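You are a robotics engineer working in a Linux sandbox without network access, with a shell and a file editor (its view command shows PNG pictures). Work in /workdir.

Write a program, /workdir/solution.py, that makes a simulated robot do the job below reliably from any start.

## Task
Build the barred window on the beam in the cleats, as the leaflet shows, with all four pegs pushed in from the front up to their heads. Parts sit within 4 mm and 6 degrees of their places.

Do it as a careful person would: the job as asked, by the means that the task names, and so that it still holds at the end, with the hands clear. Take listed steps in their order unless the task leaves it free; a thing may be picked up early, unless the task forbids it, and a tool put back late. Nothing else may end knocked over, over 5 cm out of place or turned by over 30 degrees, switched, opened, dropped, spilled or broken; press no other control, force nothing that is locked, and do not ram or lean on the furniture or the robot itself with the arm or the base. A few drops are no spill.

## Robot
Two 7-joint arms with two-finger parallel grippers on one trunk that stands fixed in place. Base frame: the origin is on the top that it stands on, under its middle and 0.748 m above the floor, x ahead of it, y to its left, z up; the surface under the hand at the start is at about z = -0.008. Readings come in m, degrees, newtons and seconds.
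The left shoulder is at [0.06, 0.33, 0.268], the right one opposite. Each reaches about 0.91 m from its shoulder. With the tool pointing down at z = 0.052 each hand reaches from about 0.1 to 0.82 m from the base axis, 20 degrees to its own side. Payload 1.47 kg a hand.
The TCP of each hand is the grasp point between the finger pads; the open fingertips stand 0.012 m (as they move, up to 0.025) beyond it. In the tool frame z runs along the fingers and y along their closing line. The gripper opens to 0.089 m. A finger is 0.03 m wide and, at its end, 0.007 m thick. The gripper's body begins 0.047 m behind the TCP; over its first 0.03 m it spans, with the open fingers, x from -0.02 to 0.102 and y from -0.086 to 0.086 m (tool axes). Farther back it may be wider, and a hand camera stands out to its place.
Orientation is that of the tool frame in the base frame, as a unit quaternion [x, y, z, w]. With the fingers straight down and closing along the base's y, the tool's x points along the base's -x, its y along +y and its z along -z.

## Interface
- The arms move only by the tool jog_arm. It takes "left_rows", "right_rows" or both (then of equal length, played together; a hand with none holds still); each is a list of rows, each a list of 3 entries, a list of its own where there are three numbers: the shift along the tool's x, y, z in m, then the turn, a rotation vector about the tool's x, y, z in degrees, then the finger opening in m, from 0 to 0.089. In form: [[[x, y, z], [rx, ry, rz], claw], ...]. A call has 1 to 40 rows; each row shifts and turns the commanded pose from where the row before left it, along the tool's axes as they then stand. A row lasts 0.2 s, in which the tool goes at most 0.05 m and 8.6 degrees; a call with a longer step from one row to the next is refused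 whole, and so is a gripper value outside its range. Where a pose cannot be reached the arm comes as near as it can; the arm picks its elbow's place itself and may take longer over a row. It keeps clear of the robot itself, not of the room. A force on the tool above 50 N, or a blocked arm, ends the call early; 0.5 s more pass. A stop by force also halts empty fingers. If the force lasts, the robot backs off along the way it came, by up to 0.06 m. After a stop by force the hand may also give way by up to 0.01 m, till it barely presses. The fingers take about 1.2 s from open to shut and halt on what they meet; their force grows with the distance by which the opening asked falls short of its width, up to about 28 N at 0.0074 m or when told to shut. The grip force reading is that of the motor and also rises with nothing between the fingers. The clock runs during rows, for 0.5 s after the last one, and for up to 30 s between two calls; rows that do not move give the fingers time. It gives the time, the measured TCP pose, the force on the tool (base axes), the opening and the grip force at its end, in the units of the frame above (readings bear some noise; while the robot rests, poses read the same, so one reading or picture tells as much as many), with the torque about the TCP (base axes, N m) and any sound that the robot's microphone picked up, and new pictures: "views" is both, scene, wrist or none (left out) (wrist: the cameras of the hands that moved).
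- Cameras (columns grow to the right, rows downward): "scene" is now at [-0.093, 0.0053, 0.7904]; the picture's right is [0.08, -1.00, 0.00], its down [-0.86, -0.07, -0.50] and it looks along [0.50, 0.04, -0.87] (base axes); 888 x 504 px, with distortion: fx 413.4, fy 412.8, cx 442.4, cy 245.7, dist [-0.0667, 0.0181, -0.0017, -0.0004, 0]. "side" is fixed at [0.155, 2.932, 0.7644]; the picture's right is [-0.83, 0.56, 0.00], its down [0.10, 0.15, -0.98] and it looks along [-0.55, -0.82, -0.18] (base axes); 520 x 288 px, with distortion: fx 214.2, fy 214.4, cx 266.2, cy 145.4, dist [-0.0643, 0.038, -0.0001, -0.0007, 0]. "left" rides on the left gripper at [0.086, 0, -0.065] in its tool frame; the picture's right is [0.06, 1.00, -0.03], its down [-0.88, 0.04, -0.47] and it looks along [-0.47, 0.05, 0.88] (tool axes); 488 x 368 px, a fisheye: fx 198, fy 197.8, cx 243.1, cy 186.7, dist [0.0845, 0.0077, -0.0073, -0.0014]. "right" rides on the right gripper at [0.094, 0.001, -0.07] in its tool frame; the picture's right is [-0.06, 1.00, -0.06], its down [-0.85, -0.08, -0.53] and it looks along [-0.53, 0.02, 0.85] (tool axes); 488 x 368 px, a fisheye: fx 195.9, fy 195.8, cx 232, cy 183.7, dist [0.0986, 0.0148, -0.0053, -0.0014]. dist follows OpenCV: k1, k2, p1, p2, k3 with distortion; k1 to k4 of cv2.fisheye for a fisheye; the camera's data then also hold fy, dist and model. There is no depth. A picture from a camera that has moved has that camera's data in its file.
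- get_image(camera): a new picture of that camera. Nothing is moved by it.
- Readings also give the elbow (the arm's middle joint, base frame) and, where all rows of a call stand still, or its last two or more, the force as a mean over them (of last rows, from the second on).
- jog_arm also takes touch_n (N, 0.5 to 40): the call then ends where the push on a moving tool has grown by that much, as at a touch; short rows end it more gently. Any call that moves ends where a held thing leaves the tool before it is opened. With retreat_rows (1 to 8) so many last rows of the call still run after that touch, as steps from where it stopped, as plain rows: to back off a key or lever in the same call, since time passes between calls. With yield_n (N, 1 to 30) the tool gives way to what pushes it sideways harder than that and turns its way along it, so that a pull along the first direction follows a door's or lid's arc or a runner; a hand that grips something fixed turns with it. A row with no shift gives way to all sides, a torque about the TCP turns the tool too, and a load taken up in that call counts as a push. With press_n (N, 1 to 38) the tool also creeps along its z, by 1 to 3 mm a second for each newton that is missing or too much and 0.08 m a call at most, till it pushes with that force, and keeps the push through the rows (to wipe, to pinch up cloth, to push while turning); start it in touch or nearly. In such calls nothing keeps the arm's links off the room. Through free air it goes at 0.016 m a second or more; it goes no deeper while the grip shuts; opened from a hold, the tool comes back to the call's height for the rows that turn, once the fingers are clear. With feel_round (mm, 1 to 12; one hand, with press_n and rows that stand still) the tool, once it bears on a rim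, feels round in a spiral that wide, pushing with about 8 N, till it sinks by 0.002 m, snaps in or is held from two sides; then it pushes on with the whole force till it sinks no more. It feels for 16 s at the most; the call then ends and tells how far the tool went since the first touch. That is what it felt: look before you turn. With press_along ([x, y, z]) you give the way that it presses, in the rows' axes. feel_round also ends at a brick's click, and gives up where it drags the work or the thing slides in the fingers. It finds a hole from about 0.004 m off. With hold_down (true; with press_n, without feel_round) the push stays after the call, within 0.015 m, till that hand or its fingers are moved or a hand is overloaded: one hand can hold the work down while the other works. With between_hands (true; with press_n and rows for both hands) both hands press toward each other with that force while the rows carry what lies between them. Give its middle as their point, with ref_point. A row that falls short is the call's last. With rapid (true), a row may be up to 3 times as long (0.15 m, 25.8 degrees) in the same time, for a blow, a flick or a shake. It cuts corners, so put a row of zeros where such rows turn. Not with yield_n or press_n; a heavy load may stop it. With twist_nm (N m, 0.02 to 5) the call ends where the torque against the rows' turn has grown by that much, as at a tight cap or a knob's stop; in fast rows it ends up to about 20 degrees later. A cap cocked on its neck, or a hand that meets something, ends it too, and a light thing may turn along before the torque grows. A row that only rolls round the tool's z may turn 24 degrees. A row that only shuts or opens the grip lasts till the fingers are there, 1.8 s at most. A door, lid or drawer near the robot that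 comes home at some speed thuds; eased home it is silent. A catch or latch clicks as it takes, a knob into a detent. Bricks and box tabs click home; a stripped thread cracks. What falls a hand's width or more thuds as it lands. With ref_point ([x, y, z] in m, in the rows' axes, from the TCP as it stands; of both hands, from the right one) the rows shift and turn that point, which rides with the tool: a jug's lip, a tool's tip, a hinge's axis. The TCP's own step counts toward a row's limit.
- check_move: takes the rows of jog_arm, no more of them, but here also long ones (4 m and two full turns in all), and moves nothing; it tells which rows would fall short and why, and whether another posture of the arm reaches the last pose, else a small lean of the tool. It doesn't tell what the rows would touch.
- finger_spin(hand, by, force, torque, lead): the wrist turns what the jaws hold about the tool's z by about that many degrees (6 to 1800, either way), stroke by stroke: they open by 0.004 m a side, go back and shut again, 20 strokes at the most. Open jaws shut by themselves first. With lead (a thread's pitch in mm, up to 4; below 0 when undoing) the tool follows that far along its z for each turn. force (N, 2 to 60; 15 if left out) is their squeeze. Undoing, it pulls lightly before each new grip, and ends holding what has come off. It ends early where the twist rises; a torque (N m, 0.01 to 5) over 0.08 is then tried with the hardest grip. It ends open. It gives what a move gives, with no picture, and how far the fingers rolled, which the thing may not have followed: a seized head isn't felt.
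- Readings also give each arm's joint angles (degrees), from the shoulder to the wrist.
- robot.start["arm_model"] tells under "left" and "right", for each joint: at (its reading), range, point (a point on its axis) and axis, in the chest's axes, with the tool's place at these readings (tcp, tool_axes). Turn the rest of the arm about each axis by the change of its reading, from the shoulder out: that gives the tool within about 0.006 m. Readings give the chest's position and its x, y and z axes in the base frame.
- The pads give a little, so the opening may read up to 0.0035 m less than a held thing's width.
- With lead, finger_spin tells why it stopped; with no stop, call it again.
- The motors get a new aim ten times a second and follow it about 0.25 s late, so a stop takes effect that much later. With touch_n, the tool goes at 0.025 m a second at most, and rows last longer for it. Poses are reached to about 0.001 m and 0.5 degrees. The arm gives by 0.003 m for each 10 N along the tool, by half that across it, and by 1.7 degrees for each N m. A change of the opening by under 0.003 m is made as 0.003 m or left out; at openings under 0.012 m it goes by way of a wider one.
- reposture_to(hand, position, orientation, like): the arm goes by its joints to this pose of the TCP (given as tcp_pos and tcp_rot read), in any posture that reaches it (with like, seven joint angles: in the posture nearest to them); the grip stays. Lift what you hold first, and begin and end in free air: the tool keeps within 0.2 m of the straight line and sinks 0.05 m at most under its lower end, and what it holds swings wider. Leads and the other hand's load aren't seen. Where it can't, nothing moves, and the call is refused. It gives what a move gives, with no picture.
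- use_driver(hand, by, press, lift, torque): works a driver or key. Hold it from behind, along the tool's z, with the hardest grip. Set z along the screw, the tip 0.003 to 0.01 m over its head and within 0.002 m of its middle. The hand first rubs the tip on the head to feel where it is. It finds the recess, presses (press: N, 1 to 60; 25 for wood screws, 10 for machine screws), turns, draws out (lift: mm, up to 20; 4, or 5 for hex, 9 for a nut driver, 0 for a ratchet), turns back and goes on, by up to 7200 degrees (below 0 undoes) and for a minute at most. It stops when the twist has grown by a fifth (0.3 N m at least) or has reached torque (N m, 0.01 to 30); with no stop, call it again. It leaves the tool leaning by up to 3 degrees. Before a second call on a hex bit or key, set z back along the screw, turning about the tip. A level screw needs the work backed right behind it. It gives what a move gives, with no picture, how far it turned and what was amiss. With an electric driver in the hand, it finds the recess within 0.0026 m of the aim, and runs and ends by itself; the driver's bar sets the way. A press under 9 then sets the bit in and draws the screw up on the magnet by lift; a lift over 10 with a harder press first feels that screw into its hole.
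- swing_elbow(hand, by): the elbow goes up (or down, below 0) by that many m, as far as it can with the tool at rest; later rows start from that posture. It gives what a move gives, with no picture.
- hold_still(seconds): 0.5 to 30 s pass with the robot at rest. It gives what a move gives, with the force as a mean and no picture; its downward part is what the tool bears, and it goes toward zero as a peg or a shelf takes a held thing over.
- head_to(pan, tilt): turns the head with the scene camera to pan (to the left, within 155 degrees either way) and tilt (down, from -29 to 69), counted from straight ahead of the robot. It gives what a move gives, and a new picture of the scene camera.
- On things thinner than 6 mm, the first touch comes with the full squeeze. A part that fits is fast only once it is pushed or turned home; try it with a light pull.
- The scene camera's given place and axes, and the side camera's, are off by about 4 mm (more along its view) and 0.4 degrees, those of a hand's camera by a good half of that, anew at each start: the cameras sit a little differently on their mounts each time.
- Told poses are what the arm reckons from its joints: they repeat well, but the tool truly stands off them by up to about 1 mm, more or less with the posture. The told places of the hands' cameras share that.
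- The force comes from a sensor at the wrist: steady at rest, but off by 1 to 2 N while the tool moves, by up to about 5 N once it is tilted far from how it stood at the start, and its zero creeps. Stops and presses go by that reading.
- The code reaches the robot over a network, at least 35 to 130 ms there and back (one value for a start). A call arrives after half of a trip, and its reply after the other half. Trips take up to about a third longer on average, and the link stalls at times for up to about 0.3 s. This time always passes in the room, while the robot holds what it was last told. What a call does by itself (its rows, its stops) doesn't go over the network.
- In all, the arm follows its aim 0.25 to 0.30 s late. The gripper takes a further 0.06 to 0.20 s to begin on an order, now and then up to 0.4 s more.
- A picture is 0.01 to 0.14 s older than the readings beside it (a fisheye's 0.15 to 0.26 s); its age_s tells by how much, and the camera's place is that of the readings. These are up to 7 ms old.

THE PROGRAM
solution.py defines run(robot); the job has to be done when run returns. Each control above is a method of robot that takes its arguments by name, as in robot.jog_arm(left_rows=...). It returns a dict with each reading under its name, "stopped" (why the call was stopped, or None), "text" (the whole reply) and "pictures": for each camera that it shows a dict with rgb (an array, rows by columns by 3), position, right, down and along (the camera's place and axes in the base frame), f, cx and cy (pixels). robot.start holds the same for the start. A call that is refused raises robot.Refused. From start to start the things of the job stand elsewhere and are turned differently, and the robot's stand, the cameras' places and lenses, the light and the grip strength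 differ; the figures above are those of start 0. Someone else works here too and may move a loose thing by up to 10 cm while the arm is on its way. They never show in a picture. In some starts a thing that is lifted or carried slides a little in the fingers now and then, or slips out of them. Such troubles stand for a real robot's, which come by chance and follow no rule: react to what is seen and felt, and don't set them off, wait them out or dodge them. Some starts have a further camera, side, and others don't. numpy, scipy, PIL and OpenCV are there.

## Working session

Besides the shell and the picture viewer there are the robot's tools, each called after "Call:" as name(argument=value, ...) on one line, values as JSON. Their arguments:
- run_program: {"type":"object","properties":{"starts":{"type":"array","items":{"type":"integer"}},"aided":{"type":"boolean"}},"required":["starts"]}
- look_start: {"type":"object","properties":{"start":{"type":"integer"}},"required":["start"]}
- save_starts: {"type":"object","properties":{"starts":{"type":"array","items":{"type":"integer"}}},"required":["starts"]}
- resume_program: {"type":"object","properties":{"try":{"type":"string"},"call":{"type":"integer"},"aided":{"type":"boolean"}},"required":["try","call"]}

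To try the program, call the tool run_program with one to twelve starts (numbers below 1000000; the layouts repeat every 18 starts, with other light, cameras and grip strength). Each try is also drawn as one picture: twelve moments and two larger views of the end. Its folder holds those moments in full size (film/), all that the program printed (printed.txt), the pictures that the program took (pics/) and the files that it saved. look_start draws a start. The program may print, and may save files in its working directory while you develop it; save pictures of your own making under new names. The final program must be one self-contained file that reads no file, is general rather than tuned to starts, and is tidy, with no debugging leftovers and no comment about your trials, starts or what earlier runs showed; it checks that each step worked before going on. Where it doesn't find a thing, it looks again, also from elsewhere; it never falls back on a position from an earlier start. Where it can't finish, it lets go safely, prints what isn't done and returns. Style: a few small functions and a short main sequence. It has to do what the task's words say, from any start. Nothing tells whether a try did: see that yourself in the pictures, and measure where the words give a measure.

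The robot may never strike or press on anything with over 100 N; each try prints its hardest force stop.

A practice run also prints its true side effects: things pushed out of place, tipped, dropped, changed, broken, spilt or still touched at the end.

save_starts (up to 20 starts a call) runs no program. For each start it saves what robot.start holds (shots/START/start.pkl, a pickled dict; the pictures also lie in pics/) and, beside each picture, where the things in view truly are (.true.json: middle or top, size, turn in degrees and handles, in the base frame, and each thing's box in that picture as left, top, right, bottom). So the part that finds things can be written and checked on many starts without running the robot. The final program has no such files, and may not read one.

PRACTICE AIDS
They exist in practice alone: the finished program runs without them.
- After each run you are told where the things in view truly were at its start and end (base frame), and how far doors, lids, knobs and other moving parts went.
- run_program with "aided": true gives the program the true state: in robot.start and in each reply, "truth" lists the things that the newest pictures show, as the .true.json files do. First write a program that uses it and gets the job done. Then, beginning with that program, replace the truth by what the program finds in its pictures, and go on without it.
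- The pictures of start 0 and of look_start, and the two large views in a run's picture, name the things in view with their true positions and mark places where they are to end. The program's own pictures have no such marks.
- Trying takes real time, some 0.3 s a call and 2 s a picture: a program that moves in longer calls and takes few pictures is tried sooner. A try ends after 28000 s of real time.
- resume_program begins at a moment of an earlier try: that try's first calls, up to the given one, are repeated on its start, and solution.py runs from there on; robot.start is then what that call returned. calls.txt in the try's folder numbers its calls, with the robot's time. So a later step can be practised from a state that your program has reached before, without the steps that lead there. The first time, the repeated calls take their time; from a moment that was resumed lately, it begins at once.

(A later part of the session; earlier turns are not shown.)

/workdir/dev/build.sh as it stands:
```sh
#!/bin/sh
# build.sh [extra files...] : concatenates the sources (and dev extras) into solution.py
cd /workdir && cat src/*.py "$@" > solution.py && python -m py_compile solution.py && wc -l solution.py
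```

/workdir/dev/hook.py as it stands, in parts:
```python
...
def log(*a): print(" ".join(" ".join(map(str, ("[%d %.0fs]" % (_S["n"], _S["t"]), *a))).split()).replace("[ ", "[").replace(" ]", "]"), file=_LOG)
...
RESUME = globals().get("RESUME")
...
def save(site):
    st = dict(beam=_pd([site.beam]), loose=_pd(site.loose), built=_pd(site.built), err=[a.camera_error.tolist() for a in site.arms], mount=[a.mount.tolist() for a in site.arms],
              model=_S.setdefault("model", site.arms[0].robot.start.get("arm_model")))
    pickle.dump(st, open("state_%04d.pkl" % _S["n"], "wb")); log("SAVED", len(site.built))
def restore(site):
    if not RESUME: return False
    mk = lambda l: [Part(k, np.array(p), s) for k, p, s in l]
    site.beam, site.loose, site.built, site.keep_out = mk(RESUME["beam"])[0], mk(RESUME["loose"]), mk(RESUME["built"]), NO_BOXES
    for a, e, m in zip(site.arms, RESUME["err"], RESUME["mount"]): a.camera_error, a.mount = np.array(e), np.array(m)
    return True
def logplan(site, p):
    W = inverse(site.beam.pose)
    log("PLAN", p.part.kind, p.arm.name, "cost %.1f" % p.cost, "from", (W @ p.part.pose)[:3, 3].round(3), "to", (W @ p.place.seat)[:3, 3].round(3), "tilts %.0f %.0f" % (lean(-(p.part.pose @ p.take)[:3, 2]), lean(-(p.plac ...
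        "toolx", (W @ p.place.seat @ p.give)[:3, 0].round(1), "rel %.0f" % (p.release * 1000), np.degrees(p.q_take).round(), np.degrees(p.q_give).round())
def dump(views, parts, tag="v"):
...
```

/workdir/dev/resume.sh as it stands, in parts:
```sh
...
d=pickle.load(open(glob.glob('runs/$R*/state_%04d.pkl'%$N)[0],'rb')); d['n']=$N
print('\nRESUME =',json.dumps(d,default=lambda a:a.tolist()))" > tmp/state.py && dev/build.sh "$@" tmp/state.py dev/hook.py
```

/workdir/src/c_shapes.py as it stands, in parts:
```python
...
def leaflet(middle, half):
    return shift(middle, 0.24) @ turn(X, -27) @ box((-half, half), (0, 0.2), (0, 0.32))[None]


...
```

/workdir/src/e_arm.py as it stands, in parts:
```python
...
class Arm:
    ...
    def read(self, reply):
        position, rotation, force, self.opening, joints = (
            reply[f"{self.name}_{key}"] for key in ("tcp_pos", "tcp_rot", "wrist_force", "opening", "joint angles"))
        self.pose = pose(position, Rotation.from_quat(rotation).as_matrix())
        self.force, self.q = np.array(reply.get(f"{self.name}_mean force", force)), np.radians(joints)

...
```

```bash
cd /workdir && python - <<'E'
s=open('dev/hook.py').read()
s=s.replace('"rel %.0f" % (p.release * 1000), ','')
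s=s.replace('st = dict(beam=','st = dict(leaflet=site.leaflet.tolist(), beam=')
s=s.replace('    for a, e, m in zip(site.arms, RESUME["err"]','    site.leaflet = np.array(RESUME["leaflet"])\n    for a, e, m in zip(site.arms, RESUME["err"]')
open('dev/hook.py','w').write(s)
E
cat tmp/sub.py; cat tmp/tp.py; dev/build.sh dev/hook.py; grep -E "locate|again" runs/013_start2/log.txt
```

```text
def sub(f,a,b):
    import glob
    f=glob.glob('/workdir/src/%s_*.py'%f)[0] if len(f)==1 else f
    s=open(f).read(); assert s.count(a)==1,(f,s.count(a),a); open(f,'w').write(s.replace(a,b))
def redef(f,name,new):
    import glob,re
    f=glob.glob('/workdir/src/%s_*.py'%f)[0]; s=open(f).read()
    m=re.search(r'^( *)def %s\(.*?(?=\n+(?:\1|)(?! )\S|\n*\Z)'%name,s,re.S|re.M); assert m,name
    open(f,'w').write(s[:m.start()]+new.strip('\n')+s[m.end():])
exec(open('/workdir/dev/lib.py').read())
log=lambda *a:None
def fake_site(s):
    site=Site(types.SimpleNamespace(start=pickle.load(open(f'/workdir/shots/{s}/start.pkl','rb'))))
    W,sc,a=TR.window(s); site.beam=Part('beam',W,sc); site.keep_out=NO_BOXES
    for k,ts in TR.things(s).items():
        for t in ts:
            if 'bottom' in t['name']: continue
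            kind={'beam':'top beam'}.get(k,k)
            if kind not in KIT: continue
            R=turn(Z,t['yaw'])
            if t['tilt']>30:
                h=t['foot_top_z'][1]-t['foot_top_z'][0]
                opts=[turn(Z,t['yaw'])@turn(X,t['tilt']),turn(Z,t['yaw'])@turn(Y,t['tilt'])]
                R=min(opts,key=lambda R:abs(np.ptp(carry(R,CORNERS*np.array(t['size'])/2)[:,2])-h))
            p=Part(kind,pose(t['centre'])@R,sc)
            if kind=='peg': p.pose=p.pose@shift(y=-0.024*sc)
            site.loose.append(p)
    return site
if __name__=='__main__':
  for s in map(int,sys.argv[1:]):
    site=fake_site(s); sc=site.beam.scale; out='%d:'%s; t=time.time()
    fmt=lambda p:'--' if not p else '%s%.1f(%.0f,%.0f%s)'%(p.arm.name[0],p.cost,lean(-(p.part.pose@p.take)[:3,2]),lean(-(p.place.seat@p.give)[:3,2]),',%.0f'%(p.release*1000) if p.release else '')
    steps=[('post',x,0,0.115,.03,0) for x in (-POST_X,POST_X)]+[('bar',x,0,0.115,0.02,0) for x in BAR_X[::-1]]
    for z in (0,0.05): steps+=[('collar',x,0,0.062+z,0.171-z,0.14-z) for x in BAR_X[[0,5]]]+[('strap',0,0,0.087+z,0.127-z,0.09-z)]
    steps+=[('top beam',0,0,0.21,0.03,0)]+[('peg',x,-0.033,z,0.048,0.026) for z in (0.024,0.206) for x in (-POST_X,POST_X)]
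    tb=[p for p in site.loose if p.kind=='top beam'][0]
    p=plan_stopover(site,tb,Place(site.at(0,0,0.21),Z,0.03),0); out+=' park '+fmt(p)
    if p: tb.pose=p.place.seat; out+=str((inverse(site.beam.pose)@tb.pose)[:2,3].round(2))
    for kind,x,y,z,entry,rel in steps:
        place=Place(site.at(x,y,z),-site.beam.pose[:3,1] if y else Z,entry*sc,rel*sc); c=[p for p in site.loose if p.kind==kind]
        if not c: continue
        b=cheapest((plan_move(site,p,place,site.obstacles(p),0) for p in c),2.5)
        if kind!='bar' or not b or b.cost>2.5: out+=' '+kind[:2]+' '+fmt(b)
        if not b or b.cost>4.5:
            b2=cheapest((plan_stopover(site,p,place,0) for p in c),99); out+='/'+fmt(b2); b=b2 or b
        p=b.part if b else c[0]; site.loose.remove(p); p.pose=place.seat; site.built.append(p)
    print(out,'%.0fs'%(time.time()-t),flush=True)
1494 solution.py
[38 47s] locate top beam 0.74 [0.0007 -0.0113 0.9999 -0.0102 0.0871 0.0183]
[38 47s] locate post 0.79 [0.3323 -0.9393 0.0853 0.2819 0.2074 0.015]
[38 47s] locate post 0.75 [-0.9958 0.0512 0.0764 0.4504 -0.1082 0.013]
[75 102s] again bar 0.4912686284249236
[75 102s] again bar 0.5696348397546115
[75 102s] again bar 0.5102104516708983
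[75 102s] again bar 0.5894985773942617
[75 102s] again bar 0.48768569849990523
[75 102s] again bar 0.5482137067384669
[75 102s] again top beam 0.820934810696057
[75 102s] again post 0.7481603227644815
[75 102s] again post 0.7732347238813996
[75 102s] locate strap 0.68 [-0.001 0.0088 1. 0.1403 0.1509 0.0154]
[75 102s] locate strap 0.68 [0.0005 0.0111 0.9999 -0.1393 0.1551 0.0157]
[75 102s] locate collar 0.75 [-0.006 0.0132 0.9999 0.3865 -0.0501 0.0206]
[75 102s] locate collar 0.74 [-0.0215 0.0315 0.9993 0.1866 -0.1777 0.0117]
[75 102s] locate collar 0.7 [0.0034 -0.0127 0.9999 0.3638 0.008 0.0203]
[75 102s] locate collar 0.67 [-0.0031 -0.0072 1. 0.2288 -0.0495 0.0196]
[75 102s] locate peg 0.53 [-0.0237 -0.0366 0.999 -0.0304 -0.0887 0.0062]
[75 102s] locate peg 0.54 [-0.0044 -0.0292 0.9996 0.0202 -0.0904 0.0069]
[75 102s] locate peg 0.46 [0.0148 -0.1231 0.9923 -0.0959 -0.0894 0.007]
[75 102s] locate peg 0.47 [-0.0227 -0.0605 0.9979 0.0789 -0.0904 0.0064]
```

Call:
run_program(starts=[30,31,2])

```text
start 30: the program ran to its end; ended at 374 s after 243 calls; force stops 0; side effects: none; picture: runs/014_start30/film.png
truly, at the start (base frame, m): teak window post middle [0.423, -0.196, 0.102], turned -6.0 degrees; teak window post middle [0.561, -0.289, 0.017], turned 109.0 degrees; grey window bar middle [0.185, 0.395, 0.097], turned 31.0 degrees; grey window bar middle [0.247, 0.409, 0.097], turned 9.0 degrees; grey window bar middle [0.309, 0.422, 0.097], turned -34.0 degrees; grey window bar middle [0.199, 0.329, 0.097], turned 77.0 degrees; grey window bar middle [0.261, 0.342, 0.097], turned 57.0 degrees; grey window bar middle [0.323, 0.355, 0.097], turned -174.0 degrees; black bar collar middle [0.294, -0.26, 0.021], turned -47.0 degrees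; black bar collar middle [0.26, -0.103, 0.021], turned 91.0 degrees; black tie strap middle [0.451, 0.22, 0.016], turned 108.0 degrees; black bar collar middle [0.16, -0.373, 0.012], turned 17.0 degrees; black bar collar middle [0.406, -0.361, 0.021], turned 139.0 degrees; black tie strap middle [0.515, -0.066, 0.016], turned -75.0 degrees; teak top beam middle [0.424, 0.051, 0.019], turned 100.0 degrees; bamboo peg middle [0.222, 0.118, 0.007], turned -83.0 degrees
truly, at the end (base frame, m): teak window post middle [0.534, 0.053, 0.024], turned -165.0 degrees; teak window post middle [0.292, 0.199, 0.112], turned 103.0 degrees; grey window bar middle [0.185, 0.395, 0.097], turned 31.0 degrees; grey window bar middle [0.247, 0.409, 0.097], turned 9.0 degrees; grey window bar middle [0.309, 0.422, 0.097], turned -34.0 degrees; grey window bar middle [0.199, 0.329, 0.097], turned 77.0 degrees; grey window bar middle [0.261, 0.342, 0.097], turned 57.0 degrees; grey window bar middle [0.323, 0.355, 0.097], turned -174.0 degrees; black bar collar middle [0.294, -0.26, 0.021], turned -47.0 degrees; black bar collar middle [0.26, -0.103, 0.021], turned 91.0 degrees; black tie strap middle [0.451, 0.221, 0.016], turned 108.0 degrees; black bar collar middle [0.16, -0.373, 0.012], turned 17.0 degrees; black bar collar middle [0.406, -0.361, 0.021], turned 139.0 degrees; black tie strap middle [0.514, -0.064, 0.016], turned -75.0 degrees; teak top beam middle [0.321, 0.595, 0.01], turned -173.0 degrees; bamboo peg middle [0.222, 0.118, 0.007], turned -83.0 degrees
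the arm was stopped on its way
a post is no longer where it was
a post is no longer where it was
a post is no longer where it was
no post can be gripped
no post can be gripped
no post can be gripped
no post can be gripped
Traceback (most recent call last):
  File "solution.py", line 1491, in run
    try: _run(spy)
         ~~~~^^^^^
  File "solution.py", line 1408, in run
    persist(site, build_in, kind, place)
    ~~~~~~~^^^^^^^^^^^^^^^^^^^^^^^^^^^^^
  File "solution.py", line 1396, in persist
    raise Trouble("gave up")
<run_path>.Trouble: gave up

calls 243 robot 374s real 461s cpu 163s

start 31: the program ran to its end; ended at 987 s after 615 calls; force stops 0; side effects: none; picture: runs/014_start31/film.png
truly, at the start (base frame, m): teak window post middle [0.378, -0.187, 0.1], turned 20.0 degrees; teak window post middle [0.42, -0.308, 0.1], turned -53.0 degrees; grey window bar middle [0.316, 0.427, 0.095], turned -161.0 degrees; grey window bar middle [0.377, 0.421, 0.095], turned -30.0 degrees; grey window bar middle [0.438, 0.414, 0.095], turned 152.0 degrees; grey window bar middle [0.309, 0.362, 0.095], turned -140.0 degrees; grey window bar middle [0.37, 0.355, 0.095], turned 148.0 degrees; grey window bar middle [0.431, 0.349, 0.095], turned 51.0 degrees; black bar collar middle [0.112, -0.12, 0.013], turned -4.0 degrees; black bar collar middle [0.214, -0.106, 0.021], turned -131.0 degrees; black tie strap middle [0.508, 0.184, 0.016], turned 86.0 degrees; black bar collar middle [0.229, -0.331, 0.021], turned -146.0 degrees; black bar collar middle [0.287, -0.275, 0.021], turned 80.0 degrees; black tie strap middle [0.481, -0.1, 0.016], turned -98.0 degrees; teak top beam middle [0.417, 0.061, 0.019], turned 87.0 degrees; bamboo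 peg middle [0.278, 0.156, 0.008], turned -93.0 degrees
truly, at the end (base frame, m): teak window post middle [0.355, 0.214, 0.109], turned 84.0 degrees; teak window post middle [0.322, -0.096, 0.109], turned -96.0 degrees; grey window bar middle [0.345, 0.119, 0.108], turned 155.0 degrees; grey window bar middle [0.341, 0.079, 0.108], turned -119.0 degrees; grey window bar middle [0.349, 0.16, 0.108], turned 129.0 degrees; grey window bar middle [0.332, -0.002, 0.108], turned -141.0 degrees; grey window bar middle [0.328, -0.042, 0.108], turned 99.0 degrees; grey window bar middle [0.336, 0.039, 0.108], turned 37.0 degrees; black bar collar middle [0.329, -0.042, 0.059], turned 60.0 degrees; black bar collar middle [0.349, 0.16, 0.059], turned -82.0 degrees; black tie strap middle [0.339, 0.059, 0.083], turned 84.0 degrees; black bar collar middle [0.329, -0.042, 0.106], turned -125.0 degrees; black bar collar middle [0.35, 0.16, 0.106], turned 72.0 degrees; black tie strap middle [0.337, 0.058, 0.13], turned -96.0 degrees; teak top beam middle [0.338, 0.058, 0.199], turned 84.0 degrees; bamboo peg middle [0.278, 0.156, 0.008], turned -93.0 degrees
calls 615 robot 987s real 1137s cpu 105s

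start 2: the program ran to its end; ended at 1596 s after 829 calls; force stops 0; side effects: none; picture: runs/014_start2/film.png
truly, at the start (base frame, m): teak window post middle [0.632, -0.382, 0.017], turned -165.0 degrees; teak window post middle [0.369, -0.624, 0.015], turned 102.0 degrees; grey window bar middle [0.213, 0.168, 0.094], turned 120.0 degrees; grey window bar middle [0.271, 0.183, 0.094], turned -12.0 degrees; grey window bar middle [0.329, 0.198, 0.094], turned -158.0 degrees; grey window bar middle [0.229, 0.105, 0.094], turned -68.0 degrees; grey window bar middle [0.287, 0.12, 0.094], turned -99.0 degrees; grey window bar middle [0.345, 0.135, 0.094], turned 156.0 degrees; black bar collar middle [0.236, -0.386, 0.014], turned -61.0 degrees; black bar collar middle [0.369, -0.394, 0.022], turned -76.0 degrees; black tie strap middle [0.476, 0.012, 0.018], turned -84.0 degrees; black bar collar middle [0.409, -0.548, 0.022], turned -127.0 degrees; black bar collar middle [0.459, -0.511, 0.022], turned 158.0 degrees; black tie strap middle [0.541, -0.259, 0.018], turned 105.0 degrees; teak top beam middle [0.442, -0.131, 0.02], turned 103.0 degrees; bamboo peg middle [0.272, -0.091, 0.009], turned -88.0 degrees
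truly, at the end (base frame, m): teak window post middle [0.322, -0.014, 0.108], turned 104.0 degrees; teak window post middle [0.399, -0.31, 0.108], turned 104.0 degrees; grey window bar middle [0.356, -0.143, 0.107], turned 166.0 degrees; grey window bar middle [0.366, -0.181, 0.107], turned -90.0 degrees; grey window bar middle [0.346, -0.104, 0.107], turned 60.0 degrees; grey window bar middle [0.336, -0.065, 0.107], turned -121.0 degrees; grey window bar middle [0.386, -0.258, 0.107], turned -145.0 degrees; grey window bar middle [0.376, -0.219, 0.107], turned 179.0 degrees; black bar collar middle [0.335, -0.065, 0.059], turned 83.0 degrees; black bar collar middle [0.336, -0.065, 0.105], turned -21.0 degrees; black tie strap middle [0.472, -0.126, 0.005], turned -77.0 degrees; black bar collar middle [0.385, -0.258, 0.105], turned -141.0 degrees; black bar collar middle [0.386, -0.259, 0.059], turned -102.0 degrees; black tie strap middle [0.36, -0.163, 0.082], turned 105.0 degrees; teak top beam middle [0.606, -0.67, 0.012], turned 43.0 degrees; bamboo peg middle [0.272, -0.091, 0.009], turned -88.0 degrees
the fingers missed a post
the arm was stopped on its way
a bar would not go in
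a collar would not go in
the arm was stopped on its way
the arm was stopped on its way
the arm was stopped on its way
no strap can be gripped
no strap can be gripped
no strap can be gripped
no strap can be gripped
Traceback (most recent call last):
  File "solution.py", line 1491, in run
    try: _run(spy)
         ~~~~^^^^^
  File "solution.py", line 1408, in run
    persist(site, build_in, kind, place)
    ~~~~~~~^^^^^^^^^^^^^^^^^^^^^^^^^^^^^
  File "solution.py", line 1396, in persist
    raise Trouble("gave up")
<run_path>.Trouble: gave up

calls 829 robot 1596s real 2082s cpu 197s
```

```bash
cd /workdir && grep -vE "^\[[0-9]+ [0-9]+s\] (jog|rep|pic|check|hol)" runs/014_start31/log.txt | sed -n '20,200p' | cut -c1-150
```

```text
[84 109s] locate peg 0.57 [-0.726 0.687 0.0312 -0.0495 -0.0921 0.007]
[84 109s] locate peg 0.5 [-0.0225 -0.0348 0.9991 0.0808 -0.0957 0.0076]
[84 109s] locate peg 0.48 [0.027 -0.0069 0.9996 0.0396 -0.0802 0.0079]
[84 109s] SAVED 0
[84 109s] PLAN top beam right cost 1.5 from [-0.01 0.078 0.019] to [0.342 0.322 0.01] tilts 0 0 toolx [-1. -0.1 -0.] [48. 28. 0. 115. -0. 37. -39.] [1
[88 146s] take top beam 0.72 [-0.2 -0.2 0.3] 0.1
[97 168s] SAVED 0
[97 168s] PLAN post left cost 0.1 from [0.24 0.065 0.099] to [-0.156 -0. 0.109] tilts 0 0 toolx [-1. 0. -0.] [58. 30. -0. 88. -0. 62. 79.] [21. -26. 0
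[109 182s] take post 0.79 [-0.6 -0.1 -0.5] 0.4
[119 203s] sight post 0.82 [] dhold [0.5 0.1 -1.7] [-0. -0.1 0.5] drift [[0. 0. 0.]]
[122 205s] sight post 0.78 [] dhold [0.1 -0.3 -0.] [-0. -0.1 -0.3] drift [[0. 0. 0.]]
[124 211s] to go 0.5
[127 216s] CHECK post [0.73 0.85] [-0.8 1. -0.2] [0.7 0.5 0.1]
[127 216s] SAVED 1
[127 216s] PLAN post right cost 0.1 from [0.356 0.119 0.098] to [0.156 0. 0.109] tilts 0 0 toolx [-1. 0. -0.] [4. -16. -0. 146. -0. 50. -123.] [41. -1
[136 227s] take post 0.73 [0.3 -0.4 -0.1] 0.2
[149 250s] sight post 0.84 [] dhold [0.3 0.6 -1.8] [0.3 0.2 0.1] drift [[0. 0. 0.]]
[152 253s] sight post 0.81 [] dhold [-0.1 -0.2 0.2] [-0.1 -0.1 -0.1] drift [[0. 0. 0.]]
[154 259s] to go 0.5
[157 263s] CHECK post [0.69 0.86] [-0.1 -0.3 0.5] [0.4 -0.4 -0.1]
[157 263s] SAVED 2
[157 263s] PLAN bar left cost 0.3 from [-0.297 -0. 0.095] to [0.102 -0. 0.109] tilts 0 0 toolx [-1. -0. -0.] [-5. -27. 0. 154. 0. 53. 124.] [54. 1. 0.
[164 281s] take bar 0.57 [0.6 0.3 -0.] 0.1
[180 304s] sight bar 0.8 [] dhold [0.5 0.4 -0.5] [-0.1 0.1 -0.] drift [[0. 0. 0.]]
[183 306s] sight bar 0.74 [] dhold [-0.4 0.2 0.3] [-0. 0.2 -0.] drift [[0. 0. 0.]]
[185 312s] to go -0.3
[188 316s] CHECK bar [0.76 0.89] [-0. 0.2 -0.4] [-0.2 -0.2 -0.]
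[188 316s] SAVED 3
[188 316s] PLAN bar left cost 0.3 from [-0.297 -0.062 0.094] to [0.061 0. 0.109] tilts 0 0 toolx [1. -0. -0.] [-7. -42. -0. 164. -0. 59. -103.] [50. -
[197 334s] take bar 0.66 [0.9 0.6 0.1] 0.1
[210 358s] sight bar 0.74 [] dhold [0. 0.1 -0.9] [-0.2 -0.1 0.] drift [[0. 0. 0.]]
[213 360s] sight bar 0.77 [] dhold [-0.2 -0.4 1.8] [0.8 -0.2 -0.] drift [[0. 0. 0.]]
[215 364s] to go 18.8
[217 373s] to go -1.9
[220 377s] CHECK bar [0.79 0.88] [-0.4 0. -0.7] [-0.2 -0.2 0.]
[220 377s] SAVED 4
[220 377s] PLAN bar left cost 0.2 from [-0.298 0.062 0.095] to [0.02 -0. 0.109] tilts 0 0 toolx [1. -0. -0.] [-3. -14. 0. 143. -0. 51. -84.] [46. -9. 
[232 392s] take bar 0.68 [-0.2 0.8 -0.1] 0.2
[242 412s] sight bar 0.8 [] dhold [0.6 0.3 1.5] [0.1 0.1 -0.] drift [[0. 0. 0.]]
[245 414s] sight bar 0.76 [] dhold [-0.5 0.1 -0.8] [0.6 -0.1 -0.] drift [[0. 0. 0.]]
[247 420s] to go -1.7
[250 424s] CHECK bar [0.85 0.84] [-0.3 0. -0.3] [-0. -0.2 0.]
[250 424s] SAVED 5
[250 424s] PLAN bar left cost 0.3 from [-0.364 0. 0.095] to [-0.02 -0. 0.109] tilts 0 0 toolx [-1. 0. -0.] [-26. -23. 10. 151. 5. 52. 154.] [42. -14. 
[262 440s] take bar 0.64 [1.2 0.1 -0.] 0.6
[278 462s] sight bar 0.71 [] dhold [1.3 0.3 -0.1] [0.1 0.7 0.] drift [[0. 0. 0.]]
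[281 464s] sight bar 0.73 [] dhold [0.2 0. -0.2] [-0.1 -0.2 -0.] drift [[0. 0. 0.]]
[283 470s] to go -0.4
[286 473s] CHECK bar [0.85 0.85] [0. 0.1 -0.1] [0.1 -0.2 -0.]
[286 473s] SAVED 6
[286 473s] PLAN bar left cost 0.2 from [-0.363 -0.062 0.094] to [-0.061 0. 0.109] tilts 0 0 toolx [1. -0. -0.] [-16. -36. -5. 160. -3. 56. -69.] [36. 
[296 491s] take bar 0.58 [0.1 0.8 -0.1] 0.2
[312 516s] sight bar 0.76 [] dhold [-0.3 0.6 1.] [0.2 -0.1 -0.] drift [[0. 0. 0.]]
[315 518s] sight bar 0.82 [] dhold [-0.1 0. -1.3] [0.4 -0.1 -0.] drift [[0. 0. 0.]]
[317 524s] to go -1.5
[320 527s] CHECK bar [0.88 0.84] [-0.1 0.2 -0.2] [-0. -0.1 -0.]
[320 527s] SAVED 7
[320 527s] PLAN bar left cost 0.2 from [-0.364 0.062 0.095] to [-0.102 0. 0.109] tilts 0 0 toolx [1. -0. -0.] [-10. -11. -2. 140. -1. 51. -78.] [30. -
[332 541s] take bar 0.61 [-0.1 0.6 -0.1] 0.1
[345 562s] sight bar 0.79 [] dhold [0.1 0.5 0.] [-0.2 0.1 -0.] drift [[0. 0. 0.]]
[348 564s] sight bar 0.75 [] dhold [-0.6 0.1 0.9] [1.3 -0.9 0.] drift [[0. 0. 0.]]
[350 569s] to go 19.4
[352 587s] to go 18.0
[358 608s] sight bar 0.76 [] dhold [0.2 -0. -3.2] [-1.5 1.5 0.] drift [[0. 0. 0.]]
[361 610s] sight bar 0.81 [] dhold [-0.9 -0.4 0.1] [0.7 -0.4 0.] drift [[0. 0. 0.]]
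[363 615s] to go -0.4
[366 619s] CHECK bar [0.88 0.78] [-0.3 -0.1 -0.3] [0.1 -0.2 0.]
[366 619s] SAVED 8
[366 619s] PLAN collar left cost 1.3 from [0.178 -0.107 0.021] to [-0.102 0. 0.059] tilts 1 0 toolx [1. -0. -0.] [70. 15. 0. 131. 1. 33. -71.] [33. -2
[378 632s] take collar 0.65 [0.1 0.4 -0.4] 0.2
[394 654s] sight collar 0.7 [] dhold [0.3 -0.7 -1.7] [0.1 -1.1 0.1] drift [[0.5 -0.8 0.]]
[397 657s] sight collar 0.67 [] dhold [0.3 0.2 0.6] [0.2 -1.3 0.] drift [[1. -0.9 -0.2]]
[399 662s] to go 79.0
[401 675s] to go -0.5
[404 678s] CHECK collar [0.69 0.64] [-0.4 0.3 0.4] [0.4 -0. -0.]
[404 678s] SAVED 9
[404 678s] PLAN collar left cost 1.2 from [0.202 -0.207 0.011] to [0.102 0. 0.059] tilts 2 0 toolx [1. -0. -0.] [82. 15. 0. 132. 4. 33. -67.] [55. 3. 
[413 690s] take collar 0.51 [0.6 1. -0.2] 0.1
[426 706s] sight collar 0.58 [] dhold [-0. -0.4 -1.4] [1.4 -1.1 0.1] drift [[0.2 -0.1 -0.5]]
[429 708s] sight collar 0.71 [] dhold [-2.6 -0.5 0.8] [-0.5 1.1 -0.1] drift [[1. -0.1 -0.6]]
[432 710s] sight collar 0.72 [] dhold [0.6 0.1 0.9] [0.2 -0.4 0.] drift [[-1.5 -0.2 0.1]]
[434 714s] to go 89.3
[436 726s] to go -1.2
[439 729s] CHECK collar [0. 0.61] [0. 0. 0.] [-0. 0. 0.]
[439 729s] SAVED 10
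[439 729s] PLAN strap left cost 1.6 from [-0.142 0.155 0.016] to [-0. -0. 0.082] tilts 0 0 toolx [-1. 0. -0.] [18. 19. 0. 128. -0. 33. 104.] [44. -10.
[448 742s] take strap 0.8 [0.2 -0.7 -0.] 0.1
[464 760s] sight strap 0.79 [] dhold [0.6 0.5 -0.8] [0.2 -0.1 0.1] drift [[-0.1 -0.2 -0.] [0.2 -0.7 -0.] [0. -0.3 0.] [0.8 -0.2 -0.3] [0.6 -0.6 -0.5] 
[467 763s] sight strap 0.8 [] dhold [-0.1 -0.1 -0.3] [0.1 0.1 -0.1] drift [[0.1 -0.6 0.] [0.5 -1.3 -0.1] [1.1 -1.1 -0.2] [-0. 0.3 0.] [-0.1 -0.1 0.] [
[469 774s] to go -2.9
[472 776s] CHECK strap [0.63 0.57] [-0.1 -0.2 -0.2] [0.1 -0.2 -0.5]
[472 776s] SAVED 11
[472 776s] PLAN collar left cost 1.2 from [0.338 -0.016 0.021] to [-0.102 -0. 0.106] tilts 0 0 toolx [1. -0.3 -0.] [69. 46. -0. 79. 1. 55. -25.] [30. 
[484 789s] take collar 0.52 [-0.7 1.4 -0.2] 0.1
[497 808s] sight collar 0.73 [] dhold [-0.7 1. 0.8] [1.4 -0.7 0.] drift [[-0.1 -0.8 -0.]]
[500 810s] sight collar 0.58 [] dhold [-0.3 0.1 -0.3] [0. 0.7 -0.] drift [[0.2 -0.6 -0.]]
[503 824s] to go -3.1
[506 826s] CHECK collar [0.54 0.63] [-0.2 0.2 0.8] [0.2 -0.2 -0.]
[506 826s] SAVED 12
[506 826s] PLAN collar left cost 1.5 from [0.4 -0.068 0.021] to [0.102 0. 0.106] tilts 16 15 toolx [1. -0. 0.3] [70. 48. 2. 79. 18. 48. -78.] [50. -5.
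[515 838s] take collar 0.57 [0. 0.6 -0.3] 0.6
[528 856s] sight collar 0.65 [] dhold [-0. -0. -1.1] [0.1 -0.6 0.1] drift [[0. -0.5 -0.5]]
[531 858s] sight collar 0.69 [] dhold [-1.1 -0. 0.5] [0.5 -0.2 0.2] drift [[1.4 -0.3 -0.4]]
[533 863s] to go 83.5
[535 876s] to go -1.5
[538 880s] CHECK collar [0.62 0.67] [0.5 0.8 -1.3] [-0.2 0.1 -0.]
[538 880s] SAVED 13
[538 880s] PLAN strap right cost 1.2 from [0.144 0.159 0.016] to [0. -0. 0.13] tilts 1 0 toolx [-1. 0. -0.] [29. 21. -0. 125. 1. 35. -55.] [54. 6. 0. 
[550 894s] take strap 0.82 [-0.4 0.6 0.4] 0.1
[566 913s] sight strap 0.81 [] dhold [0.6 -0.4 -1.3] [1. -0.1 -0.3] drift [[-0.9 -1.8 -0.9] [0.5 -0.9 0.2] [-0.1 -2.1 -0.3] [0.3 -0.4 -0.1] [0.3 -0.4 
[569 916s] sight strap 0.78 [] dhold [-0.1 1.4 1.] [-1.4 0. 0.1] drift [[-0.8 -0.9 -0.6] [-0.8 -2. -0.6] [0.5 -0.4 0.] [-0.3 -1. -0.1] [0. -0.6 -0.1] 
[571 928s] to go -0.8
[574 930s] CHECK strap [0.65 0.7] [0.8 -0.7 0.] [-0.3 -0.4 0.1]
[574 930s] SAVED 14
[574 930s] PLAN top beam right cost 0.6 from [0.342 0.322 0.01] to [0. 0. 0.199] tilts 0 0 toolx [-1. -0. -0.] [1. 34. 0. 106. 0. 40. -88.] [55. 3. -1
[583 942s] take top beam 0.8 [0.4 -0.3 0.2] 0.1
[596 962s] sight top beam 0.85 [] dhold [2.6 0.9 -1.1] [-0.1 -0. 0.1] drift [[-0.4 1.1 0.4] [0.2 -0.4 0.1] [0.2 -0.8 0.1] [-0.6 -0.8 -0.4] [-0.2 -1.1 
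[599 966s] sight top beam 0.9 [] dhold [0.1 -0.3 0.1] [0.5 -0. -0.] drift [[-0.5 1.1 0.4] [0. 0.2 0.1] [-0.6 -1.7 -0.7] [0.7 -0.4 0.3] [-0.6 -1.3 -0.4
[601 973s] to go 1.0
[604 977s] CHECK top beam [0.82 0.63] [0.3 0.5 -0.9] [-0. -0.2 -0.3]
[604 977s] SAVED 15
```

View /workdir/runs/014_start31/film.png

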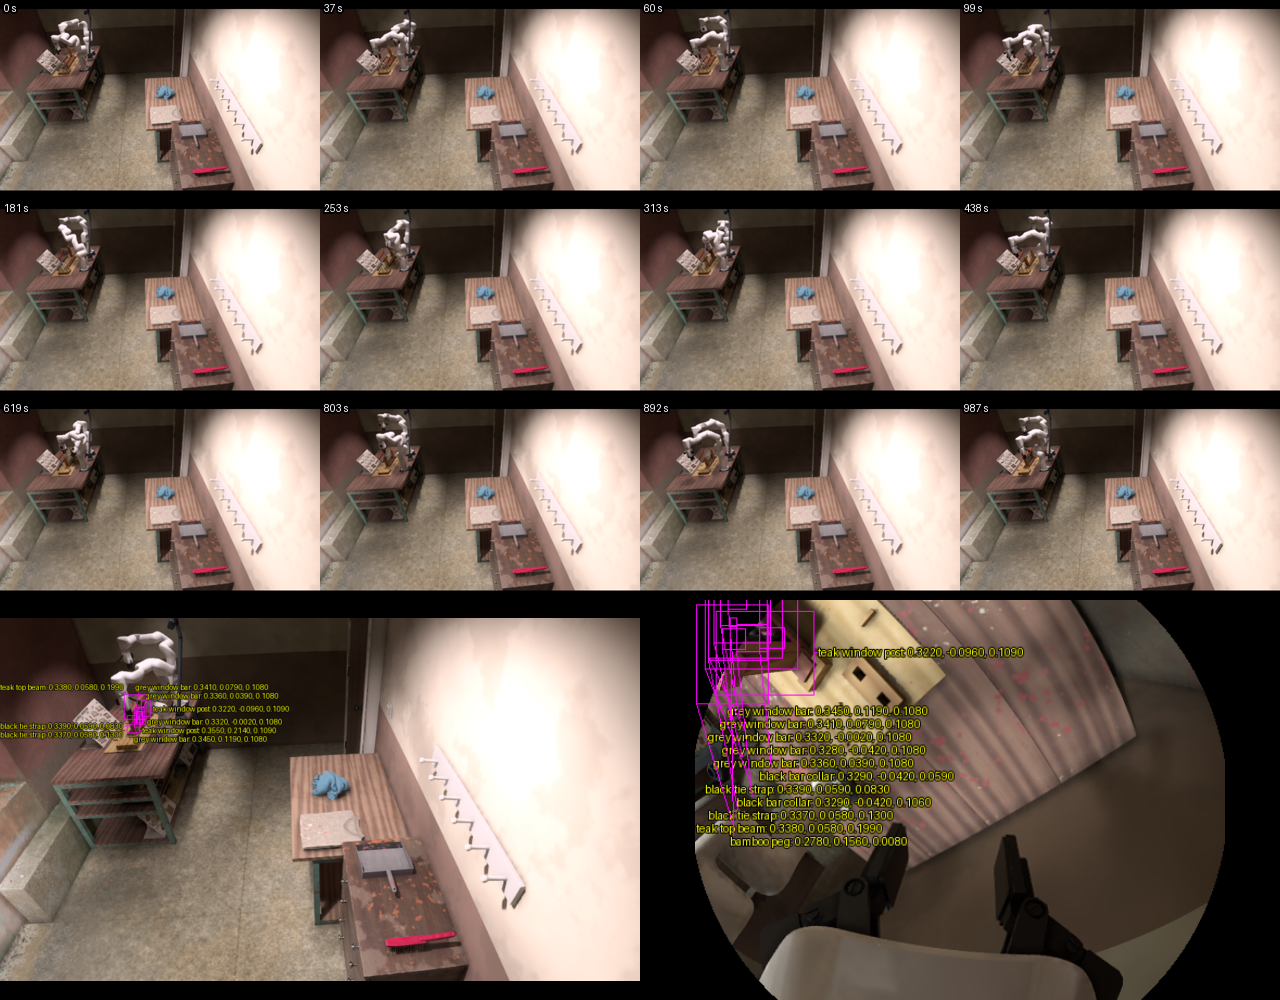

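```bash
cd /workdir && cat > dev/lg.sh <<'E'
#!/bin/sh
# lg.sh RUN FROM TO : log lines of these calls
awk -v a=$2 -v b=$3 '{n=substr($1,2)+0; if(n>=a&&n<=b) print}' /workdir/runs/$1*/log.txt | sed -E 's/ q \[[^]]*\]//; s/\.0?([] ])/\1/g' | grep -v "\] pic " | cut -c1-${4:-230}
E
cat > dev/ev.sh <<'E'
#!/bin/sh
# ev.sh RUN : events only
grep -vE "^\[[0-9]+ [0-9]+s\] (jog|rep|pic|check|hol|SAVED|again)" /workdir/runs/$1*/log.txt | sed -E 's/ drift .*//; s/ toolx.*//; s/\.0?([] ])/\1/g' | awk -v a=${2:-0} -v b=${3:-99999} '{n=substr($1,2)+0; if(n>=a&&n<=b) print}' | cut -c1-130
E
chmod +x dev/lg.sh dev/ev.sh; dev/lg.sh 014_start31 214 217 400; dev/lg.sh 014_start31 349 354 400; dev/lg.sh 014_start31 398 403 400;  dev/lg.sh 014_start31 433 436 400
```

```text
[214 362s] jog left 3 p [61 0.1 205] t1 e [0.2 0 0.1] [0.1 -0.1 0.1] F [-0.2 -0.2 -1.4] M [0.02 -0.03 -0.01] w 10.9
[215 364s] jog left 15 {'touch_n': 8} p [61.7 0.4 195.9] t1 e [0.8 0.3 19.9] [-0 -0.2 0.1] F [-0.1 -0.5 0.4] M [-0 -0.05 0] w 10.9 stopped in row 9 (left hand): TOUCH
[215 364s] to go 18.8
[216 372s] jog left 3 {'press_n': 10, 'feel_round': 4, 'press_along': [-0.005, -0.012, 1]} p [62.4 3.3 174.9] t2 e [0.7 2.9 -21] [-0.9 0.3 -0.1] F [-0.2 -0.2 -0] M [0.03 0 -0.01] w 10.9 stopped in row 3 (left hand): it sank and bears again, or is held from two sides; the commanded pose is now the measured one ['the left tool went since the first touch: [0.0032, -0.002, -0.0211]']
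[217 373s] jog left 1 {'touch_n': 8} p [62.3 3.2 175.2] t2 e [-0.1 -0.1 -0.9] [-0.9 0.3 -0.1] F [-0.2 -0.1 -1.4] M [0.02 -0.05 -0.01] w 10.9
[217 373s] to go -1.9
[349 566s] jog left 3 p [-101.6 0.8 204.4] t2 e [0 0.1 -0.3] [0.1 -0 -0] F [-0.2 -0.1 -1.5] M [0.02 -0.02 0.01] w 11.2
[350 569s] jog left 15 {'touch_n': 8} p [-101.4 1 196.3] t2 e [0.2 0.2 20.1] [0.1 -0 -0] F [-0.4 -0 0.3] M [0.02 -0.03 0] w 11.2 stopped in row 8 (left hand): TOUCH
[350 569s] to go 19.4
[351 586s] jog left 3 {'press_n': 10, 'feel_round': 4, 'press_along': [-0.013, -0.025, 1]} p [-102.5 0 194.9] t1 e [-1.1 -0.9 -1.4] [0.5 -0.1 0.3] F [-0.1 0.3 6.6] M [0.05 -0.1 0] w 10.9 ['the left tool went since the first touch: [-0.0007, 0.0014, -0.0011]']
[352 587s] jog left 10 {'touch_n': 8} p [-102.1 -0.4 194.9] t2 e [0.5 -0.5 19] [0.2 -0.3 -0.2] F [-0.3 0.6 0.4] M [0.08 -0 0.01] w 10.9 stopped in row 4 (left hand): TOUCH
[352 587s] to go 18.0
[353 604s] jog left 3 {'press_n': 10, 'feel_round': 4, 'press_along': [-0.013, -0.025, 1]} p [-103.7 -0.6 193.8] t2 e [-1.6 -0.2 -1.1] [0.1 -0.4 -0] F [0.5 -0 7.2] M [-0.05 -0.11 0.01] w 10.9 ['the left tool went since the first touch: [0.0, 0.0009, -0.0011]']
[354 606s] jog left 4 p [-104.2 -2.3 220.8] t1 e [-0.5 -1.8 -3.9] [0.1 0.1 -0] F [-0.2 -0 -1.8] M [0 -0.02 0] w 10.9
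[398 659s] jog left 3 p [-102.4 -0.5 259.8] t3 e [-0 0.3 0.5] [0 0 -0.1] F [0 -0.1 -0.6] M [0.02 0 0.01] w 18.3
[399 662s] jog left 26 {'touch_n': 8} p [-101.5 0.3 237.5] t3 e [0.9 1.1 80.5] [0.4 -0.5 -0.1] F [0.1 0 0] M [0.01 -0.07 0] w 17.7 stopped in row 15 (left hand): TOUCH
[399 662s] to go 79.0
[400 674s] jog left 3 {'press_n': 10, 'feel_round': 4, 'press_along': [-0.044, -0.003, 0.999]} p [-98.2 -1.5 157.3] t4 e [3.3 -1.8 -80.2] [0.4 -1.3 0.5] F [-0.3 -0 -0.5] M [0 0 0] w 17.7 ['the left tool went since the first touch: [-0.0023, -0.0031, -0.08]']
[401 675s] jog left 1 {'touch_n': 8} p [-98.2 -1.5 158] t4 e [-0 0 0.5] [0.4 -1.3 0.5] F [-0.3 0.3 -0.4] M [-0.04 -0.01 -0] w 17.7
[401 675s] to go -0.5
[402 676s] jog left 1 p [-98 -1.5 158] t3 e [0.2 0 0.5] [0.4 -0.8 0.6] F [-0.1 -0 -0.1] M [0.01 -0.02 0.01] w 26.0
[403 678s] jog left 7 p [-98.9 -1.9 218.3] t3 e [-0.8 -0.4 0.8] [0.2 -1 0.5] F [-0.1 0.2 -0.2] M [-0.02 -0.02 -0] w 26.0
[433 712s] jog left 3 p [103.2 0.9 261.2] t2 e [0.2 0.8 0.6] [0.5 -0.7 0.5] F [-0.2 -0 -0.8] M [0.01 -0.04 0] w 18.9
[434 714s] jog left 26 {'touch_n': 8} p [103.8 1.2 249.2] t2 e [0.7 1 90.9] [0.6 -0.9 0.5] F [-0.1 -0.1 -0.8] M [0.02 -0.02 0.01] w 18.3 stopped in row 10 (left hand): TOUCH
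[434 714s] to go 89.3
[435 724s] jog left 3 {'press_n': 10, 'feel_round': 4, 'press_along': [-0.015, -0.003, 1]} p [107.4 0.9 169.7] t8 e [3.7 -0.3 -79.5] [0.3 -6.7 -0] F [-1 0.1 -0.5] M [-0.02 -0.03 0.01] w 17.7 ['the left tool went since the first touch: [-0.0011, -0.004, -0.0698]']
[436 726s] jog left 6 {'touch_n': 8} p [106.6 1 158.7] t7 e [-0.8 0.1 -0.2] [-0 0.2 -0] F [-0.9 0.1 -0.7] M [-0.02 -0.01 -0] w 17.7
[436 726s] to go -1.2
```

```bash
cd /workdir && dev/ev.sh 014_start30 | tail -n +12
```

```text
[70 108s] locate peg 0.63 [0.1123 -0.9922 -0.0538 -0.0139 -0.0809 0.0076]
[70 108s] locate peg 0.57 [-0.0162 -0.0355 0.9992 0.0297 -0.1002 0.0071]
[70 108s] PLAN top beam left cost 2 from [0.011 0.098 0.019] to [-0.541 0.112 0.011] tilts 0 0
[82 148s] take top beam 0.76 [-0 -0.6 0] 0.1
[94 173s] PLAN post left cost 0.1 from [0.252 0.044 0.102] to [-0.161 0 0.112] tilts 0 0
[101 181s] take post 0.75 [0.3 -0.5 -0.1] 0.3
[107 194s] TROUBLE the arm was stopped on its way
[131 215s] locate post 0.57 [-0.948 0.3034 -0.096 0.0315 0.1997 0.0357]
[131 215s] PLAN post right cost 1.7 from [0.032 0.2 0.036] to [-0.161 0 0.112] tilts 56 30
[140 233s] take post 0.21 [-1.6 1.7 -0] 2.0
[140 233s] TROUBLE a post is no longer where it was
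[157 251s] locate post 0.42 [-0.9749 0.2101 0.0735 0.0292 0.1971 0.0395]
[157 251s] PLAN post right cost 2.2 from [0.373 0.16 0.017] to [-0.161 0 0.112] tilts 30 60
[166 268s] take post 0.59 [-0.1 1.3 -0.1] 0.2
[182 296s] sight post 0.73 [] dhold [-2.1 0.4 -0.9] [-0.9 -0.9 -0]
[185 298s] sight post 0.78 [] dhold [0.9 -0.2 -0.3] [-0.3 0.5 0.2]
[187 305s] to go -0.6
[190 308s] CHECK post [0.8 0.71] [0.5 0.6 -0.3] [0.2 -0.3 0.6]
[190 308s] PLAN post right cost 2.2 from [0.029 0.197 0.04] to [0.161 0 0.112] tilts 36 60
[199 318s] take post 0.2 [-0.6 -0.6 -0] 1.8
[199 318s] TROUBLE a post is no longer where it was
[216 338s] locate post 0.38 [1 -0.0079 0.0004 0.0397 0.0132 0.0736]
[216 338s] PLAN post left cost 1.6 from [0.04 0.013 0.074] to [0.161 0 0.112] tilts 61 30
[220 351s] take post 0.18 [-4.1 2.2 -0] 1.8
[220 351s] TROUBLE a post is no longer where it was
[243 374s] locate post 0.52 [0.9641 -0.2654 -0.0095 0.0309 0.2046 0.0346]
[243 374s] TROUBLE no post can be gripped
[243 374s] TROUBLE no post can be gripped
[243 374s] TROUBLE no post can be gripped
[243 374s] TROUBLE no post can be gripped
[243 374s] Traceback (most recent call last): File "solution.py", line 1491, in run try: _run(spy) ~~~~^^^^^ File "solution.py", l
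```

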